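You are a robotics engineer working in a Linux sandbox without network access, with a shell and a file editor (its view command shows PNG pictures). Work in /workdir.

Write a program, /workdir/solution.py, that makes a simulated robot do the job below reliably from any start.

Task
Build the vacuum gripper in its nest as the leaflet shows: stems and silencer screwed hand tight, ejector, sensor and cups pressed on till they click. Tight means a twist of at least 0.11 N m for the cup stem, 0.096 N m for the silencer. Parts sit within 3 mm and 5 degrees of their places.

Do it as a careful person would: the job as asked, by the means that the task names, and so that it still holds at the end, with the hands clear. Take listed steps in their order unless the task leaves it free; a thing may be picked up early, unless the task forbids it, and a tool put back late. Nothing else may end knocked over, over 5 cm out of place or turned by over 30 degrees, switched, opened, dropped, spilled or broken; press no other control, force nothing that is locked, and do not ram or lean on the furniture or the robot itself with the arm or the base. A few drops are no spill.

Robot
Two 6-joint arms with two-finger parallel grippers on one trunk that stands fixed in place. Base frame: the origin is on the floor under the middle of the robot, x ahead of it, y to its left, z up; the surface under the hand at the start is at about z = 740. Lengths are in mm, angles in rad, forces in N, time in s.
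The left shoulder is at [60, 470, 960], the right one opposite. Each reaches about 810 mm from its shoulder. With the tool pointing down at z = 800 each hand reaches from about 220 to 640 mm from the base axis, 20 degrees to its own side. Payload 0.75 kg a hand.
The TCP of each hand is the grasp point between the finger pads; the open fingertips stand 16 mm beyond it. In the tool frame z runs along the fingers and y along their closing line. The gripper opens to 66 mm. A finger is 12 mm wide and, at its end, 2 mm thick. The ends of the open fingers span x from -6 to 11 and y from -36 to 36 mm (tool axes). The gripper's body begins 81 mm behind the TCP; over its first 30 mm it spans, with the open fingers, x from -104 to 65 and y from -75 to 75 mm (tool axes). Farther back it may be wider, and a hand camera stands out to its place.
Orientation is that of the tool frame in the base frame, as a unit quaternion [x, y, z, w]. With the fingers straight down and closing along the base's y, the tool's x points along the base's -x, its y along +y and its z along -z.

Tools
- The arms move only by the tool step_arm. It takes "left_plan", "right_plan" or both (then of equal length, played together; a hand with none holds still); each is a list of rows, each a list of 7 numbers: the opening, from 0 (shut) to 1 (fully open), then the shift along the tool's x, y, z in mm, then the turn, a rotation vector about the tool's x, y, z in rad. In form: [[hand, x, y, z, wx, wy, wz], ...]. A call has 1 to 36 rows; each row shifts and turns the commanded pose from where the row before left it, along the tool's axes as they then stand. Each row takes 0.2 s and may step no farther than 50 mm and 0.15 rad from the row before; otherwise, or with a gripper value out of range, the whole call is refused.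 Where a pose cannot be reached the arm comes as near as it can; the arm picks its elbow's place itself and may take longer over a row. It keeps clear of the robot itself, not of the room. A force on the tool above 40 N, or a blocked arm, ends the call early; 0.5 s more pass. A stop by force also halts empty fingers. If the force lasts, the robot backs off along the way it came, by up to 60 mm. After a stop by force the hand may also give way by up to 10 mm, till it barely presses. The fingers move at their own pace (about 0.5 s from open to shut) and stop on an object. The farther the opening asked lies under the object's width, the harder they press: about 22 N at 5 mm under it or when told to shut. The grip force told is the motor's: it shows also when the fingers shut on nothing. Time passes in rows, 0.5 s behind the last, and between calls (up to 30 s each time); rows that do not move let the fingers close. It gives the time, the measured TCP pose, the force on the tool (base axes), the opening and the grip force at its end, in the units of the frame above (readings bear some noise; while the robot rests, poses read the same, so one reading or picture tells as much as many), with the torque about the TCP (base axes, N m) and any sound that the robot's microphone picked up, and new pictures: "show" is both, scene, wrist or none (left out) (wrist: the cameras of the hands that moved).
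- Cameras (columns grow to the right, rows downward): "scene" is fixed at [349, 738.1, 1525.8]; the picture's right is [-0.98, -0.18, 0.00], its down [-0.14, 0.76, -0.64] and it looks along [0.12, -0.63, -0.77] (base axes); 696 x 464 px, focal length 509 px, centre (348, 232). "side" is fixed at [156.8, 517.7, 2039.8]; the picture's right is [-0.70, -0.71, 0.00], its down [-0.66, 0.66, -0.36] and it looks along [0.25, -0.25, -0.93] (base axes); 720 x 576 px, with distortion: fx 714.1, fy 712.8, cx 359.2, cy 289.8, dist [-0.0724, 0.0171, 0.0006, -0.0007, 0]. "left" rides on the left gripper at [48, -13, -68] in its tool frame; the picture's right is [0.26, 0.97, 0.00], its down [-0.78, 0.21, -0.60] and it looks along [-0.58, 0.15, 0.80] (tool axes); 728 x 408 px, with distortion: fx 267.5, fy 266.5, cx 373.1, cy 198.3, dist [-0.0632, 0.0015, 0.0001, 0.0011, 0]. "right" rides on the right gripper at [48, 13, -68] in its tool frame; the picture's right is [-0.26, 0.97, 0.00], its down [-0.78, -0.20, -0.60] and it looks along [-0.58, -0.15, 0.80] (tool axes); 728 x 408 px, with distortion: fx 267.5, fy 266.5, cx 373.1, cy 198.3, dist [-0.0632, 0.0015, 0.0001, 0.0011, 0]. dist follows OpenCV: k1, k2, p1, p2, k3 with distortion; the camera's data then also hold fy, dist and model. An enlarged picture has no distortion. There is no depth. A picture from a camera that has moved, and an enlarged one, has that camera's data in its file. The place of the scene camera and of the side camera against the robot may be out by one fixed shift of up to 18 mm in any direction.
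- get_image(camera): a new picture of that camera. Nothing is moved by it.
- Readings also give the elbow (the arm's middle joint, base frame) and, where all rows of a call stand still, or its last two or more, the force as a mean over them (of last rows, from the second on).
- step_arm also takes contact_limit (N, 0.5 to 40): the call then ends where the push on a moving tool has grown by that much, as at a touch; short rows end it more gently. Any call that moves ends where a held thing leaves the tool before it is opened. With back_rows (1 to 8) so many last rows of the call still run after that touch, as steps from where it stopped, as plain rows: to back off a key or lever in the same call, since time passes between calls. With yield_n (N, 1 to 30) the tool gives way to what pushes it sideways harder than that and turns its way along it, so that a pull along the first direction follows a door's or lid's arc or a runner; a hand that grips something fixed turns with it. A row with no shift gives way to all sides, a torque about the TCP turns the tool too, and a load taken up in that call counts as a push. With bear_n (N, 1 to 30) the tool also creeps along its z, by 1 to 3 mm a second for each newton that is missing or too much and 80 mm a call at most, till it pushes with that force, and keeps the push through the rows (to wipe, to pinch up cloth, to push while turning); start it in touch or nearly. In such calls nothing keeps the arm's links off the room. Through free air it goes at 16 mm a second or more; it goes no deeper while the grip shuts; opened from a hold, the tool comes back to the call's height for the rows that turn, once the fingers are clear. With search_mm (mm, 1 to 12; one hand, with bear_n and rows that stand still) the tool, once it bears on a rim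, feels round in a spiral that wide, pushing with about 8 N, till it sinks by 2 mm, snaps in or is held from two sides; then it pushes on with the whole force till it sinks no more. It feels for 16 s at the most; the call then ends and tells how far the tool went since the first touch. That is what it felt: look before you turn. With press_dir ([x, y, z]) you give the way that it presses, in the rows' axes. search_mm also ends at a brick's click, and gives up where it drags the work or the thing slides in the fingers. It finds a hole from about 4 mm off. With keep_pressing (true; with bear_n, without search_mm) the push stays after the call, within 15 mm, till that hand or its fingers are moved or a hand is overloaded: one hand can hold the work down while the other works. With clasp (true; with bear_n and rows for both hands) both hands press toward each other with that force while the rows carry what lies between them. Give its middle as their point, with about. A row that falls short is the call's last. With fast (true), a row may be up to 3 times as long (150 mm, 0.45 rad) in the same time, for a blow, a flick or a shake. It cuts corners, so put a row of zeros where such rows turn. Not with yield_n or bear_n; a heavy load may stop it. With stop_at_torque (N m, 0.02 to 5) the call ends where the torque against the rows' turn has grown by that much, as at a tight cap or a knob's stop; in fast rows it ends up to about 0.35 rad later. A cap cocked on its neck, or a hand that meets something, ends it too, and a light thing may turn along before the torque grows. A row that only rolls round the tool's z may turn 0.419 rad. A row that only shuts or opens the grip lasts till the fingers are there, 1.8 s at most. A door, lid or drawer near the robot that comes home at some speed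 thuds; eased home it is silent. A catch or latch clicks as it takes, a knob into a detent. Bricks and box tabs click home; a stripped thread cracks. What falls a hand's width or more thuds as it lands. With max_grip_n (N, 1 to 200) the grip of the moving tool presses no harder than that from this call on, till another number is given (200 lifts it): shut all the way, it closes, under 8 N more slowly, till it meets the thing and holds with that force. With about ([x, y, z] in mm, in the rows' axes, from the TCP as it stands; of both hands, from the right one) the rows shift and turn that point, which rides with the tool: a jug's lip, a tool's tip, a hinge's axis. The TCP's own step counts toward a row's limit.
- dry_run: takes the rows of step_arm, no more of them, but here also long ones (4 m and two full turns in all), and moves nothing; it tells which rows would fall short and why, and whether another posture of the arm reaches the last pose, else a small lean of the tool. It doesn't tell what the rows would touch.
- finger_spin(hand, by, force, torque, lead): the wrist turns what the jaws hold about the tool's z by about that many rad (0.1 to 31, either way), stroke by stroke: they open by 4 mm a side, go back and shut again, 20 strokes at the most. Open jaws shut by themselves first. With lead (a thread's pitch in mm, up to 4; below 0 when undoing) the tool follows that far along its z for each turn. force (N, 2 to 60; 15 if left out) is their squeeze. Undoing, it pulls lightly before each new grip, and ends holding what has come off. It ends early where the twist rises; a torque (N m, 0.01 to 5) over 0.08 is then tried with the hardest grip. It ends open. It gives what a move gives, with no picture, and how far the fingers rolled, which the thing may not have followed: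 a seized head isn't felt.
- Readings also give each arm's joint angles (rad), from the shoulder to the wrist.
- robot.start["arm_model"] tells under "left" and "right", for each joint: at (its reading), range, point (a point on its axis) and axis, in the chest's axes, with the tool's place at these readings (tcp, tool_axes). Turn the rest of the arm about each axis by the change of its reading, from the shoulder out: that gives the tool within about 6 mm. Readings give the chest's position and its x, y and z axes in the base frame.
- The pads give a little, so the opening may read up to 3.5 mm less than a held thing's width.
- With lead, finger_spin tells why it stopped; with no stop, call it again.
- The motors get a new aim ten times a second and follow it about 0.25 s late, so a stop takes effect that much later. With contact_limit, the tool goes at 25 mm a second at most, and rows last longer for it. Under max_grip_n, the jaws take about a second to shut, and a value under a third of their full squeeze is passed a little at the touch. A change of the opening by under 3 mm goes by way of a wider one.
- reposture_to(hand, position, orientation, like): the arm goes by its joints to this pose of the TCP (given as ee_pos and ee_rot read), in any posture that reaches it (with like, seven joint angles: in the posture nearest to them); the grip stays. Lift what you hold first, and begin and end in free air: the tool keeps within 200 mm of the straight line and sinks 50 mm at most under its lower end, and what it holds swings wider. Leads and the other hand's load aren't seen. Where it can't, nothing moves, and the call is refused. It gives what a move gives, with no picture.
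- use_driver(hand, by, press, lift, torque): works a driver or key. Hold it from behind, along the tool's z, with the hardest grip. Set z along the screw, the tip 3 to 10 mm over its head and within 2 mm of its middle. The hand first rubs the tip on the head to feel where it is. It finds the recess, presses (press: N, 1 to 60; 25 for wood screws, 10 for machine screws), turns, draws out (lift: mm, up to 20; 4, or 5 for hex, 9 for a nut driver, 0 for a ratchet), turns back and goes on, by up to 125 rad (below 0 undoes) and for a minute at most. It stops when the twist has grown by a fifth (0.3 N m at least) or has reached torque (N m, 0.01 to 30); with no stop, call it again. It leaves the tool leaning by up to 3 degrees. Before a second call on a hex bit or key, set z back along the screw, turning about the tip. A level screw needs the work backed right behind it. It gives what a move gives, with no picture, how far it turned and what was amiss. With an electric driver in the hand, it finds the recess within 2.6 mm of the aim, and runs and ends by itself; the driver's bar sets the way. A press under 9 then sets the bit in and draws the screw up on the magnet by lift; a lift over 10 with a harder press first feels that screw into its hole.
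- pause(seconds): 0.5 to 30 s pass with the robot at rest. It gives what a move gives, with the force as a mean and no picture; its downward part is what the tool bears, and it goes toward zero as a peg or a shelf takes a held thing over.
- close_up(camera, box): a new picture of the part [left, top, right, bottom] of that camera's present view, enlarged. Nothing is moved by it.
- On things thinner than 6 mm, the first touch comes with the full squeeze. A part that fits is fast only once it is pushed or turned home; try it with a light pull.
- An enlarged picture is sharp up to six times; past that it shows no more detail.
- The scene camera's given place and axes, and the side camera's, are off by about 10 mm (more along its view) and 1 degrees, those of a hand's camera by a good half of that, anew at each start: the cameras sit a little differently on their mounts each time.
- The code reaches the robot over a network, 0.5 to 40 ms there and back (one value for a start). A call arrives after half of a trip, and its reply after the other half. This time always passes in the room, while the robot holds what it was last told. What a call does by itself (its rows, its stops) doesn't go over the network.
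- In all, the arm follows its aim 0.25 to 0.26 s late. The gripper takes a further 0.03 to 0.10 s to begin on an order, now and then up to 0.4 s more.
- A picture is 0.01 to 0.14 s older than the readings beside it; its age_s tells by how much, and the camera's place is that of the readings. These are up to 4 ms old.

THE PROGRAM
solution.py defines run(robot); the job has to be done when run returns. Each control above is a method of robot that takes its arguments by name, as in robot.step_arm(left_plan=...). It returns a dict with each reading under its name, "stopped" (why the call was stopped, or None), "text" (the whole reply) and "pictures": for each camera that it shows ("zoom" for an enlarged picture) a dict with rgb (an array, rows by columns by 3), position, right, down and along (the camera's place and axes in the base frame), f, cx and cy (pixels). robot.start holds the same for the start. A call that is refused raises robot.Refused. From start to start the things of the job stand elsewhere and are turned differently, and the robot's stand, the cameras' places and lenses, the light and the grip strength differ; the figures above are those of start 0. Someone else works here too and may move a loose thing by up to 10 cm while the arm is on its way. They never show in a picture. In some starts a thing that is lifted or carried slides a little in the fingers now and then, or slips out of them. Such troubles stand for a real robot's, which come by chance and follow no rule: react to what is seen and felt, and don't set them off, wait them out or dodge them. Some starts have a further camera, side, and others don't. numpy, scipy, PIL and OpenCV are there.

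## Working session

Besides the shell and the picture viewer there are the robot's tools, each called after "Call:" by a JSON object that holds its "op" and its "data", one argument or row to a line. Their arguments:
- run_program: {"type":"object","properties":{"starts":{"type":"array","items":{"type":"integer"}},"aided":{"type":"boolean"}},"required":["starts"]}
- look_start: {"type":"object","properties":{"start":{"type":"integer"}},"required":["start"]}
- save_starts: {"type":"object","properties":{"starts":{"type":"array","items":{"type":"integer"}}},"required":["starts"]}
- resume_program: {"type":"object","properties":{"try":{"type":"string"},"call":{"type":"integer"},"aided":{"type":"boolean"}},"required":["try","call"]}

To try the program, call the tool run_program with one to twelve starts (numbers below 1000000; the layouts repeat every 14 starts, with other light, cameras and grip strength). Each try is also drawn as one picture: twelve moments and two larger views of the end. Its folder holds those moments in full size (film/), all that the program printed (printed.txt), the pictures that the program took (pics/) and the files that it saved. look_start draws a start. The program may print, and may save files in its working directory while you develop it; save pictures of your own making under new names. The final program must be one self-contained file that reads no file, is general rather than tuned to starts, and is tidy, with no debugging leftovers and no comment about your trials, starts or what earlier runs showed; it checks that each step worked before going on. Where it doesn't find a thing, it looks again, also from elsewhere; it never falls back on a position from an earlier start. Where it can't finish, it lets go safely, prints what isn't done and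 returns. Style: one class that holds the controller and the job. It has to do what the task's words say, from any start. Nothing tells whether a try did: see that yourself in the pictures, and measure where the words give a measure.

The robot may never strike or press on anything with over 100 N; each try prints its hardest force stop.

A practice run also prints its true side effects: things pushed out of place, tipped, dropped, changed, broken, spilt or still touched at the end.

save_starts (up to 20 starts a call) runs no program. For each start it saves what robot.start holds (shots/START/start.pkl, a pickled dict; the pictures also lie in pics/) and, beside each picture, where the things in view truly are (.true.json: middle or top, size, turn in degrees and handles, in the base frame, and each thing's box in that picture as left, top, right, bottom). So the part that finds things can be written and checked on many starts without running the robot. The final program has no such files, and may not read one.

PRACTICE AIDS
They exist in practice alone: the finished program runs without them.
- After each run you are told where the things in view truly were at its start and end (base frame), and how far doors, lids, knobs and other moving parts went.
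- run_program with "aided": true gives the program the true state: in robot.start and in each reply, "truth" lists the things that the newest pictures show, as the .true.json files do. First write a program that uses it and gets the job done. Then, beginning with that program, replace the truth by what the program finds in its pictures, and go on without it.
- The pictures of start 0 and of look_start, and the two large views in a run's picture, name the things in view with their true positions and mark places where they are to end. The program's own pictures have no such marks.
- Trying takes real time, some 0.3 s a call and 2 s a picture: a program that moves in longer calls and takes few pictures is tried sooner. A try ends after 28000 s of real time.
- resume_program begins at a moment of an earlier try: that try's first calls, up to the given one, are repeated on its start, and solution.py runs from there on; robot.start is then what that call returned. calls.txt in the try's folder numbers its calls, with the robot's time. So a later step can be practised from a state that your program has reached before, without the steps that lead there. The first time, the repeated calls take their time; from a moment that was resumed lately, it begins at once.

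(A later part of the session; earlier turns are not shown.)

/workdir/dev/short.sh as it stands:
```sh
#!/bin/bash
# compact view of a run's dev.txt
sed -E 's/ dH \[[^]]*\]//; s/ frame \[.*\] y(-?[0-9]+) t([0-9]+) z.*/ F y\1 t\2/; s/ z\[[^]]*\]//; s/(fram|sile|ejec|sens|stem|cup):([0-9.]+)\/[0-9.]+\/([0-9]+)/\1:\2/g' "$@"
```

```bash
cd /workdir; d=$(ls -d runs/* | tail -1); echo $d; cat $d/printed.txt | tail -30; bash dev/short.sh $d/dev.txt | grep -vE "guide|fingers|senses|calibrated|press 3 |press 1.5" | cut -c1-170
```

```text
runs/033_start2
Trouble: dropped
Trouble: dropped
Trouble: no sensor is found within reach
Trouble: no sensor is found within reach
Trouble: no sensor is found within reach
Trouble: dropped
Trouble: dropped
Trouble: dropped
Trouble: the frame is not seen
Trouble: the frame is not seen
Trouble: the frame is not seen
Trouble: dropped
calls 1012 sim 1536 real 2362
#0 t77 CHECKPOINT silencer [0. 0.] real 0
#3 t80  level fram:1.00 [0.3 -0.1 0.1 -0.2 -0.0 -0.0] [524, 150, 771] y-90 t0
#7 t83   height False 5.30 fram:1.00 fram:0.60 sile:0.09 [364, 349, 749] y-4 t90 F y-90 t0
#11 t87  identify left silencer [387.2 310.1 773.0] stem:0.82 sile:0.39 False [364, 349, 749] y-4 t90
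#12 t87  identify left silencer [356.0 356.5 773.0] stem:0.25 sile:0.66 [363.7 355.0 748.3] tilt 89 head 87 [364, 349, 749] y-4 t90
#12 t87  put aside left
#15 t104  take left own 95 lean -0 turn -162
#25 t118  taken w 36.0 sile:0.62 sile:0.65 [-0.1 0.0 -0.7 -0.6 0.0 0.0] [-2.0 0.2 0.2] [363, 348, 805] y-4 t91
#38 t135  set down [383.0 -1.8 749.0] tilt 90 head 150 sile:0.69
#38 t135  put aside -> True
#41 t138  identify left silencer [378.5 5.2 773.0] stem:0.28 sile:0.69 [384.6 -2.6 749.3] tilt 90 head 151 [380, -8, 749] y59 t90
#41 t138  take left own 50 lean -40 turn -154
#51 t166  taken w 16.6 sile:0.47 sile:0.63 [0.2 -0.3 -0.7 0.6 1.3 -0.7] [-3.0 0.6 -0.9] [379, -7, 805] y58 t90
#51 t166 CHECKPOINT held real 148
#51 t166  engage lean 50 [-88.0 -56.0 -20.0]
#54 t172   mouth fram:0.98 sile:0.67 fram:0.83 tip [-0.5 -1.4 16.8] tilt [0.1 1.2] dF [-0.2 1.5 0.2] ft 0.1 [524, 149, 829] y-179 t1
#57 t175   mouth sile:0.63 fram:0.75 tip [1.1 1.0 3.0] tilt [-0.4 -0.3] dF [-0.5 -0.7 0.1] ft 0.2 [525, 151, 816] y-178 t1
#70 t184   mouth sile:0.64 fram:0.70 tip [0.4 0.0 -3.1] tilt [-0.2 0.3] dF [-0.4 0.1 0.1] ft 0.4 [524, 150, 810] y-179 t0
#71 t186   screw 0.09 turns 20
#78 t196   height True 4.03 fram:0.97 fram:0.67 sile:0.71 [524, 150, 810] y150 t0 F y-90 t0
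#107 t267   screw 4.53 turns 8 4 7 4 4 4 1 8 5 2 1 1 0 4 12 9 11 21 9 14
#114 t276   height True 0.35 fram:1.00 fram:0.68 sile:0.78 [524, 150, 806] y-180 t0 F y-91 t0
#114 t276 CHECKPOINT ejector [ 0. 43.] real 326
#121 t284  identify left ejector [602.5 400.2 773.0] ejec:0.89 [603.8 399.8 762.4] tilt 0 head 0 [605, 390, 763] y-113 t0
#121 t284  take left own 0 lean 0 turn -36
#130 t295  taken w 20.5 ejec:0.85 ejec:0.87 [1.1 -0.1 0.4 0.3 -0.1 -0.0] [-0.0 -0.7 -0.0] [606, 391, 818] y-113 t0
#132 t298 DROPPED ejector [619.1 405.0 824.1]
#132 t298 TROUBLE dropped
#132 t298 recover
#134 t301 CHECKPOINT ejector [ 0. 43.] real 361
#137 t304  level fram:1.00 [0.3 -0.3 0.3 -0.2 -0.1 -1.1] [524, 150, 771] y-91 t0
#141 t308   height False 11.52 fram:0.97 fram:0.71 ejec:0.11 [623, 391, 776] y-113 t0 F y-91 t0
#145 t313  identify left ejector [625.9 400.4 773.0] ejec:0.85 [622.7 401.2 774.4] tilt 0 head 0 [623, 391, 776] y-113 t0
#145 t313  take left own 0 lean 0 turn -32
#154 t324  taken w 20.5 ejec:0.83 ejec:0.86 [0.4 -0.0 -0.2 0.1 0.0 -0.0] [-0.7 -0.5 0.4] [623, 392, 831] y-113 t0
#154 t324 CHECKPOINT held real 396
#154 t324  engage lean 0 [-100.0 -56.0 -8.0]
#158 t328   mouth fram:0.96 ejec:0.85 fram:0.70 tip [-1.3 -1.8 17.4] tilt [-0.1 -0.1] dF [0.3 0.1 0.7] ft 0.4 [524, 191, 830] y-161 t0
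#164 t332   mouth ejec:0.85 fram:0.55 tip [-0.2 -0.0 5.1] tilt [-0.2 -0.5] dF [0.3 -0.5 0.2] ft 0.4 [525, 192, 818] y-161 t0
#174 t340   mouth ejec:0.84 fram:0.61 tip [0.3 0.1 -2.7] tilt [0.2 -1.8] dF [-0.1 0.1 -0.3] ft 0.5 [525, 192, 810] y-161 t1
#179 t345    !! step_arm snap None
#179 t345   press 24 True 5 [-0.3 -0.1 -9.7] [1.5, -0.5, 11.9]
#186 t351   height True 0.25 fram:0.98 fram:0.66 ejec:0.80 [525, 192, 800] y-161 t2 F y-91 t0
#186 t351 CHECKPOINT sensor [  0. -43.] real 450
#193 t360  identify right sensor [558.2 -78.2 773.0] sens:0.14 False [563, 291, 766] y-113 t0
#194 t360  identify right sensor [573.0 236.7 773.0] sens:0.30 False [563, 291, 766] y-113 t0
#194 t360  nothing at right [699.6 -152.4]
#200 t376  identify left sensor [574.3 308.9 773.0] sens:0.88 [564.5 297.0 766.9] tilt 0 head 0 [563, 291, 766] y-113 t0
#200 t376  take left own 10 lean 10 turn -50
#209 t387  taken w 16.6 sens:0.74 sens:0.87 [-0.0 0.1 0.0 -0.2 -0.2 0.0] [-1.9 1.7 -1.0] [563, 290, 821] y-113 t0
#212 t392 DROPPED sensor [534.9 135.2 872.0]
#212 t392 TROUBLE dropped
#212 t392 recover
#212 t392 CHECKPOINT sensor [  0. -43.] real 518
#215 t394  level fram:0.96 [0.3 0.0 0.2 -0.0 -0.1 -1.1] [524, 150, 771] y-91 t0
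#219 t398   height False 0.76 fram:0.96 fram:0.71 sens:0.12 [532, 126, 812] y-82 t0 F y-91 t0
#223 t401  identify left sensor [560.5 114.6 773.0] sens:0.27 False [532, 126, 812] y-82 t0
#223 t401  nothing at left [534.9 135.2]
#227 t409  identify left sensor [551.2 71.2 773.0] sens:0.35 False [532, 126, 812] y-82 t0
#227 t409  nothing at left [574.3 308.9]
#234 t421  identify right sensor [559.8 -78.6 773.0] sens:0.20 False [532, 126, 812] y-82 t0
#235 t421  identify right sensor [572.5 229.1 773.0] sens:0.30 False [532, 126, 812] y-82 t0
#235 t421  nothing at right [702.4 -152.8]
#241 t437  identify left sensor [590.3 107.4 773.0] sens:0.31 False [532, 126, 812] y-82 t0
#242 t437  identify left sensor [452.5 -493.0 773.0] sens:0.00 False [532, 126, 812] y-82 t0
#242 t437  nothing at left [430.0 150.0]
#246 t445  identify left sensor [563.3 146.0 773.0] sens:0.30 False [532, 126, 812] y-82 t0
#246 t445  nothing at left [560.0 -10.0]
#250 t452  identify left sensor [587.0 151.6 773.0] sens:0.28 False [532, 126, 812] y-82 t0
#250 t452  nothing at left [430.0 -10.0]
#254 t460  identify left sensor [598.1 72.1 773.0] sens:0.40 False [532, 126, 812] y-82 t0
#254 t460  nothing at left [430.0 310.0]
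#258 t467  identify left sensor [624.9 101.7 773.0] sens:0.24 False [532, 126, 812] y-82 t0
#258 t467  nothing at left [300.0 150.0]
#262 t474  identify left sensor [622.4 147.6 773.0] sens:0.26 False [532, 126, 812] y-82 t0
#262 t474  nothing at left [300.0 -10.0]
#266 t483  identify left sensor [630.1 61.1 773.0] sens:0.28 False [532, 126, 812] y-82 t0
#266 t483  nothing at left [300.0 310.0]
#272 t494  identify right sensor [700.3 -153.9 773.0] sens:0.18 False [532, 126, 812] y-82 t0
#272 t494  nothing at right [560.0 -170.0]
#276 t502  identify right sensor [688.6 -154.3 773.0] sens:0.15 False [532, 126, 812] y-82 t0
#276 t502  nothing at right [430.0 -170.0]
#281 t511  nothing at left [560.0 470.0]
#284 t514  nothing at left [430.0 470.0]
#290 t518  identify right sensor [610.1 240.9 773.0] sens:0.23 False [532, 126, 812] y-82 t0
#290 t518  nothing at right [300.0 -170.0]
#295 t526  nothing at left [300.0 470.0]
#301 t532  identify right sensor [770.1 -378.4 773.0] sens:0.25 False [532, 126, 812] y-82 t0
#301 t532  nothing at right [560.0 -330.0]
#304 t539  nothing at right [430.0 -330.0]
#309 t544  nothing at left [560.0 630.0]
#313 t547  identify left sensor [429.6 469.6 773.0] sens:0.24 False [532, 126, 812] y-82 t0
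#313 t547  nothing at left [430.0 630.0]
#318 t556  nothing at right [300.0 -330.0]
#323 t562  nothing at left [300.0 630.0]
#323 t562 TROUBLE no sensor is found within reach
#323 t562 recover
#323 t562 CHECKPOINT sensor [  0. -43.] real 817
#326 t567  level fram:0.96 [0.3 -0.3 -0.1 -0.2 0.0 -1.2] [524, 150, 771] y-91 t0
#330 t571   height False -1.14 fram:0.95 fram:0.69 sens:0.13 [532, 126, 812] y-82 t0 F y-91 t0
#334 t574  identify left sensor [560.6 114.7 773.0] sens:0.27 False [532, 126, 812] y-82 t0
#334 t574  nothing at left [534.9 135.2]
#338 t582  identify left sensor [551.3 70.7 773.0] sens:0.27 False [532, 126, 812] y-82 t0
#338 t582  nothing at left [574.3 308.9]
#345 t594  identify right sensor [571.9 233.3 773.0] sens:0.32 False [532, 126, 812] y-82 t0
#345 t594  nothing at right [698.2 -152.1]
#351 t606  identify left sensor [589.9 107.1 773.0] sens:0.30 False [532, 126, 812] y-82 t0
#352 t606  identify left sensor [450.8 -494.3 773.0] sens:0.00 False [532, 126, 812] y-82 t0
#352 t606  nothing at left [430.0 150.0]
#356 t614  identify left sensor [563.2 145.0 773.0] sens:0.31 False [532, 126, 812] y-82 t0
#356 t614  nothing at left [560.0 -10.0]
#360 t622  identify left sensor [586.9 151.4 773.0] sens:0.29 False [532, 126, 812] y-82 t0
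#360 t622  nothing at left [430.0 -10.0]
#364 t630  identify left sensor [598.1 71.8 773.0] sens:0.00 False [532, 126, 812] y-82 t0
#364 t630  nothing at left [430.0 310.0]
#368 t636  identify left sensor [625.5 101.5 773.0] sens:0.25 False [532, 126, 812] y-82 t0
#368 t636  nothing at left [300.0 150.0]
#372 t643  identify left sensor [623.6 147.6 773.0] sens:0.27 False [532, 126, 812] y-82 t0
#372 t643  nothing at left [300.0 -10.0]
#376 t651  identify left sensor [630.2 60.5 773.0] sens:0.33 False [532, 126, 812] y-82 t0
#376 t651  nothing at left [300.0 310.0]
#382 t663  identify right sensor [699.1 -153.8 773.0] sens:0.30 False [532, 126, 812] y-82 t0
#383 t663  identify right sensor [704.8 -625.7 773.0] sens:0.24 False [532, 126, 812] y-82 t0
#383 t663  nothing at right [560.0 -170.0]
#387 t675  identify right sensor [683.3 -153.6 773.0] sens:0.29 False [532, 126, 812] y-82 t0
#387 t675  nothing at right [430.0 -170.0]
#393 t685  identify left sensor [454.8 456.2 773.0] sens:0.41 False [532, 126, 812] y-82 t0
#393 t685  nothing at left [560.0 470.0]
#396 t692  nothing at left [430.0 470.0]
#402 t696  identify right sensor [610.5 241.3 773.0] sens:0.26 False [532, 126, 812] y-82 t0
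#402 t696  nothing at right [300.0 -170.0]
#407 t706  nothing at left [300.0 470.0]
#413 t711  identify right sensor [768.7 -382.9 773.0] sens:0.30 False [532, 126, 812] y-82 t0
#413 t711  nothing at right [560.0 -330.0]
#417 t720  identify right sensor [530.2 -650.4 773.0] sens:0.24 False [532, 126, 812] y-82 t0
#417 t720  nothing at right [430.0 -330.0]
#422 t730  nothing at left [560.0 630.0]
#426 t733  identify left sensor [429.8 469.8 773.0] sens:0.26 False [532, 126, 812] y-82 t0
#426 t733  nothing at left [430.0 630.0]
#431 t742  nothing at right [300.0 -330.0]
#436 t748  nothing at left [300.0 630.0]
#436 t748 TROUBLE no sensor is found within reach
#436 t748 recover
#436 t748 CHECKPOINT sensor [  0. -43.] real 1139
#439 t753  level fram:0.96 [0.3 -0.4 0.4 -0.0 -0.1 -1.1] [524, 150, 771] y-91 t0
#443 t757   height False -1.11 fram:0.89 fram:0.71 sens:0.11 [532, 126, 812] y-82 t0 F y-91 t0
#447 t760  identify left sensor [560.8 114.3 773.0] sens:0.27 False [532, 126, 812] y-82 t0
#447 t760  nothing at left [534.9 135.2]
#451 t767  identify left sensor [551.8 70.2 773.0] sens:0.40 False [532, 126, 812] y-82 t0
#451 t767  nothing at left [574.3 308.9]
#458 t780  identify right sensor [558.1 -78.0 773.0] sens:0.12 False [532, 126, 812] y-82 t0
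#459 t780  identify right sensor [571.5 225.3 773.0] sens:0.24 False [532, 126, 812] y-82 t0
#459 t780  nothing at right [700.7 -152.4]
#465 t797  identify left sensor [590.3 106.8 773.0] sens:0.28 False [532, 126, 812] y-82 t0
#466 t797  identify left sensor [451.8 -493.3 773.0] sens:0.00 False [532, 126, 812] y-82 t0
#466 t797  nothing at left [430.0 150.0]
#470 t806  identify left sensor [563.0 145.9 773.0] sens:0.30 False [532, 126, 812] y-82 t0
#470 t806  nothing at left [560.0 -10.0]
#474 t812  identify left sensor [587.8 152.0 773.0] sens:0.30 False [532, 126, 812] y-82 t0
#474 t812  nothing at left [430.0 -10.0]
#478 t820  identify left sensor [598.6 71.6 773.0] sens:0.00 False [532, 126, 812] y-82 t0
#478 t820  nothing at left [430.0 310.0]
#482 t826  identify left sensor [625.2 101.0 773.0] sens:0.26 False [532, 126, 812] y-82 t0
#482 t826  nothing at left [300.0 150.0]
#486 t833  identify left sensor [622.5 148.0 773.0] sens:0.29 False [532, 126, 812] y-82 t0
#486 t833  nothing at left [300.0 -10.0]
#490 t840  identify left sensor [629.6 61.6 773.0] sens:0.31 False [532, 126, 812] y-82 t0
#490 t840  nothing at left [300.0 310.0]
#496 t852  identify right sensor [703.9 -153.8 773.0] sens:0.20 False [532, 126, 812] y-82 t0
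#496 t852  nothing at right [560.0 -170.0]
#499 t860  nothing at right [430.0 -170.0]
#505 t865  identify left sensor [454.8 456.1 773.0] sens:0.30 False [532, 126, 812] y-82 t0
#505 t865  nothing at left [560.0 470.0]
#508 t872  nothing at left [430.0 470.0]
#513 t877  nothing at right [300.0 -170.0]
#518 t882  nothing at left [300.0 470.0]
#523 t887  nothing at right [560.0 -330.0]
#526 t889  nothing at right [430.0 -330.0]
#531 t895  nothing at left [560.0 630.0]
#535 t897  identify left sensor [429.3 469.3 773.0] sens:0.31 False [532, 126, 812] y-82 t0
#535 t897  nothing at left [430.0 630.0]
#540 t906  nothing at right [300.0 -330.0]
#545 t912  nothing at left [300.0 630.0]
#545 t912 TROUBLE no sensor is found within reach
#545 t912 GAVE UP
#545 t912 recover
#547 t915 CHECKPOINT stem [ 49. -78.] real 1413
#550 t918  nothing at left [534.9 135.2]
#557 t925  identify left stem [390.9 307.2 773.0] stem:0.69 sile:0.38 [390.1 309.3 769.6] tilt 0 head 0 [389, 303, 770] y-109 t0
#557 t925  take left own 25 lean 25 turn 44
#569 t939  taken w 20.9 stem:0.74 stem:0.72 [-1.1 -0.2 -0.8 0.9 0.6 -0.4] [-2.0 -0.0 -0.0] [388, 304, 826] y-109 t0
#572 t944    !! step_arm thud None
#572 t944 DROPPED stem [400.4 251.7 887.3]
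#572 t944 TROUBLE dropped
#572 t944 recover
#572 t944 CHECKPOINT stem [ 49. -78.] real 1453
#575 t948  level fram:0.97 [0.5 -0.2 0.1 -0.1 0.0 -1.1] [524, 150, 771] y-91 t0
#579 t952   height False 0.79 fram:1.00 fram:0.59 stem:0.06 [374, 229, 751] y-57 t90 F y-91 t0
#583 t955  identify left stem [370.3 241.4 773.0] stem:0.73 sile:0.51 [374.9 234.7 750.4] tilt 90 head -145 [374, 229, 751] y-57 t90
#583 t955  take left own 50 lean -40 turn -109
#593 t972  taken w 20.5 stem:0.66 stem:0.73 [1.1 0.0 -0.5 -0.2 1.0 0.2] [-2.1 -0.6 -1.1] [373, 228, 805] y-58 t90
#593 t972 CHECKPOINT held real 1496
#593 t972  engage lean 50 [20.0 36.0 56.0]
#596 t979   mouth fram:0.52 stem:0.77 fram:0.61 tip [1.6 2.0 15.4] tilt [-0.3 -0.0] dF [-2.2 -0.8 0.6] ft 0.3 [573, 73, 830] y57 t1
#600 t982   mouth stem:0.77 fram:0.69 tip [0.2 -0.3 4.5] tilt [-0.5 -0.0] dF [-0.1 0.3 -0.2] ft 0.4 [572, 71, 819] y56 t0
#612 t991   mouth stem:0.76 fram:0.61 tip [0.4 0.0 -3.0] tilt [-0.7 -1.0] dF [-0.1 -0.3 -0.1] ft 0.4 [572, 71, 811] y55 t1
#613 t992   screw 0.04 turns 13
#620 t1001   height True 4.49 fram:0.64 fram:0.63 stem:0.72 [573, 71, 811] y41 t0 F y-91 t0
#656 t1110   screw 3.96 turns 8 9 10 8 7 8 6 9 9 11 8 11 5 5 9 5 3 10 1 23
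#663 t1117   height True 0.02 fram:1.00 fram:0.54 stem:0.69 [573, 72, 807] y65 t0 F y-90 t0
#663 t1117 CHECKPOINT stem [-49. -78.] real 1720
#667 t1121  identify left stem [401.9 354.8 773.0] stem:0.83 sile:0.45 [403.8 354.8 769.4] tilt 0 head 0 [404, 349, 771] y-109 t0
#667 t1121  take left own 5 lean 5 turn -52
#678 t1134  taken w 20.5 stem:0.81 stem:0.79 [0.3 0.1 -0.7 -0.7 -0.2 0.1] [-1.1 0.0 0.2] [404, 350, 826] y-108 t0
#680 t1136 DROPPED stem [388.4 358.8 823.3]
#680 t1136 TROUBLE dropped
#680 t1136 recover
#682 t1140 CHECKPOINT stem [-49. -78.] real 1753
#685 t1143  level fram:0.96 [0.8 -0.3 0.2 -0.1 -0.1 -0.1] [524, 150, 771] y-90 t0
#689 t1146   height False -1.58 fram:0.99 fram:0.69 stem:0.06 [573, 72, 807] y65 t0 F y-90 t0
#693 t1151  identify left stem [391.1 359.4 773.0] stem:0.73 sile:0.42 [390.2 360.1 776.1] tilt 0 head 0 [390, 354, 778] y-108 t0
#693 t1151  take left own 5 lean 5 turn 28
#703 t1163  taken w 20.9 stem:0.70 stem:0.77 [-0.0 -0.1 -0.6 0.6 -0.0 -0.1] [-1.3 0.5 1.8] [390, 354, 834] y-108 t0
#703 t1163 CHECKPOINT held real 1789
#703 t1163  engage lean 5 [-100.0 0.0 100.0]
#707 t1167   mouth fram:1.00 stem:0.76 fram:0.80 tip [-2.2 -0.7 14.5] tilt [-0.3 -0.4] dF [0.9 -0.0 1.4] ft 0.6 [473, 71, 830] y-160 t0
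#710 t1169   mouth stem:0.77 fram:0.79 tip [-0.1 0.8 4.4] tilt [-0.1 0.1] dF [0.3 -0.4 -0.2] ft 0.5 [476, 72, 820] y-160 t0
#723 t1178   mouth stem:0.76 fram:0.77 tip [0.2 -0.6 -4.9] tilt [-0.1 -0.2] dF [0.0 0.0 -0.0] ft 0.5 [476, 71, 810] y-160 t0
#748 t1244   screw 4.28 turns 4 4 4 10 5 5 3 1 4 0 5 4 -3 4 21 13 21
#755 t1252   height True 0.39 fram:0.98 fram:0.70 stem:0.72 [475, 72, 807] y-161 t0 F y-90 t0
#755 t1252 CHECKPOINT cup [ 49. -78.] real 1930
#762 t1260  identify right cup [572.5 -112.4 773.0] cup:0.75 [569.1 -114.0 772.2] tilt 0 head 0 [573, -115, 773] y-74 t0
#762 t1260  put aside right
#765 t1264  take right own 10 lean 10 turn 0
#775 t1275  taken w 29.9 cup:0.79 cup:0.82 [1.2 -0.2 0.3 0.1 0.3 -0.0] [-0.0 -0.4 -0.6] [573, -115, 827] y-74 t0
#790 t1292  set down [380.0 0.0 754.8] tilt 0 head 0 cup:0.83
#790 t1292  put aside -> True
#795 t1298  identify left cup [389.8 8.4 773.0] cup:0.75 [392.0 6.1 755.2] tilt 0 head 0 [387, 1, 755] y-54 t0
#795 t1298  take left own 30 lean 30 turn -16
#806 t1310  taken w 30.2 cup:0.74 cup:0.84 [-1.1 1.2 -1.0 -1.8 -0.7 1.0] [-0.4 0.9 0.2] [387, 2, 812] y-53 t0
#808 t1318    !! step_arm thud None
#808 t1318 DROPPED cup [398.7 18.7 889.3]
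#808 t1318 TROUBLE dropped
#808 t1318 recover
#808 t1318 CHECKPOINT cup [ 49. -78.] real 2025
#811 t1324  level fram:1.00 [0.7 -0.4 0.4 -0.1 0.1 -0.3] [524, 150, 771] y-90 t0
#815 t1327 TROUBLE the frame is not seen
#815 t1327 recover
#815 t1327 CHECKPOINT cup [ 49. -78.] real 2038
#818 t1330  level fram:0.99 [0.7 -0.2 0.3 -0.1 0.1 -0.3] [524, 150, 771] y-90 t0
#822 t1333 TROUBLE the frame is not seen
#822 t1333 recover
#822 t1333 CHECKPOINT cup [ 49. -78.] real 2048
#825 t1336  level fram:0.94 [0.5 -0.4 0.3 -0.1 -0.0 -0.3] [524, 150, 771] y-90 t0
#829 t1339 TROUBLE the frame is not seen
#829 t1339 GAVE UP
#829 t1339 recover
#831 t1342 CHECKPOINT cup [-49. -78.] real 2061
#835 t1346  identify left cup [565.0 -48.6 773.0] cup:0.79 [560.2 -44.7 773.4] tilt 0 head 0 [555, -52, 773] y-74 t0
#835 t1346  put aside left
#835 t1346  put aside -> False
#841 t1353  identify right cup [554.4 -47.5 773.0] cup:0.74 [551.3 -50.5 772.3] tilt 0 head 0 [555, -52, 773] y-74 t0
#841 t1353  put aside right
#844 t1358  take right own 20 lean 20 turn -0
#853 t1368  taken w 29.5 cup:0.81 cup:0.85 [-1.2 0.1 -0.9 0.1 -0.9 -0.0] [-0.1 -0.1 -0.4] [555, -52, 828] y-74 t1
#870 t1386  set down [380.0 0.0 754.8] tilt 0 head 0 cup:0.82
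#870 t1386  put aside -> True
#875 t1392  identify left cup [388.5 6.7 773.0] cup:0.72 [390.7 4.5 754.8] tilt 0 head 0 [386, -1, 755] y-59 t0
#875 t1392  take left own 20 lean 20 turn 0
#886 t1404  taken w 31.7 cup:0.78 cup:0.80 [-0.0 -0.1 -0.6 0.1 -0.3 -0.0] [-0.2 0.4 0.5] [387, -1, 812] y-59 t0
#888 t1409    !! step_arm thud None
#888 t1409 DROPPED cup [358.4 14.2 876.7]
#888 t1409 TROUBLE dropped
#888 t1409 recover
#888 t1409 CHECKPOINT cup [-49. -78.] real 2159
#891 t1412  level fram:1.00 [0.8 -0.5 0.3 -0.2 0.1 -0.3] [524, 150, 771] y-90 t0
#895 t1415   height False 2.32 fram:0.99 fram:0.71 cup:0.12 [503, 41, 755] y-164 t180 F y-90 t0
#899 t1418  identify left cup [487.1 48.8 773.0] cup:0.63 [508.0 47.7 754.5] tilt 180 head 0 [503, 41, 755] y-164 t180
#899 t1418  put aside left
#899 t1418  put aside -> False
#905 t1426  identify right cup [488.3 32.2 773.0] cup:0.86 [499.7 42.8 754.0] tilt 180 head 0 [503, 41, 755] y-164 t180
#905 t1426  put aside right
#905 t1426  put aside -> False
#911 t1433  identify left cup [608.2 -204.9 773.0] cup:0.18 False [591, -179, 773] y-74 t0
#911 t1433  nothing at left [488.3 32.2]
#917 t1443  identify right cup [592.2 -178.6 773.0] cup:0.74 [587.9 -176.9 772.0] tilt 0 head 0 [591, -179, 773] y-74 t0
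#917 t1443  put aside right
#920 t1446  take right own 5 lean 5 turn 32
#937 t1463  taken w 31.7 cup:0.78 cup:0.86 [-0.2 -0.1 0.0 0.3 -0.6 -0.0] [-1.1 -1.0 -0.5] [591, -179, 827] y-75 t0
#956 t1483  set down [380.0 0.0 754.8] tilt 0 head 0 cup:0.85
#956 t1483  put aside -> True
#961 t1490  identify left cup [388.8 6.6 773.0] cup:0.71 [390.2 4.3 754.7] tilt 0 head 0 [386, -1, 755] y-80 t0
#961 t1490  take left own 20 lean 20 turn -0
#973 t1502  taken w 29.5 cup:0.77 cup:0.79 [0.5 0.3 -0.3 -0.2 -0.4 0.1] [-0.1 1.1 0.5] [385, 1, 810] y-79 t0
#973 t1502 CHECKPOINT held real 2300
#973 t1502  engage lean 20 [-100.0 0.0 100.0]
#976 t1504   mouth fram:1.00 cup:0.84 fram:0.74 tip [-0.2 0.9 17.0] tilt [0.0 0.2] dF [0.3 -0.0 0.9] ft 0.4 [475, 72, 859] y-68 t1
#978 t1506   mouth cup:0.81 fram:0.69 tip [0.2 -0.0 5.4] tilt [-0.2 0.4] dF [-0.0 -0.1 -0.2] ft 0.5 [475, 72, 847] y-68 t1
#997 t1520   mouth cup:0.85 fram:0.62 tip [0.6 -0.9 -3.3] tilt [-0.5 2.0] dF [0.4 -1.5 -0.1] ft 1.3 [476, 69, 838] y-67 t1
#1000 t1523    !! step_arm snap None
#1000 t1523   press 12 True 3 [-0.1 1.3 -5.9] [-3.6, 3.0, 5.9]
#1007 t1530   height True -0.61 fram:0.90 fram:0.68 cup:0.72 [476, 71, 833] y-67 t0 F y-89 t0
#1010 t1532  level fram:0.94 [0.0 -0.1 0.3 -0.1 0.3 0.8] [524, 150, 771] y-89 t0
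#1010 t1532 recover
```

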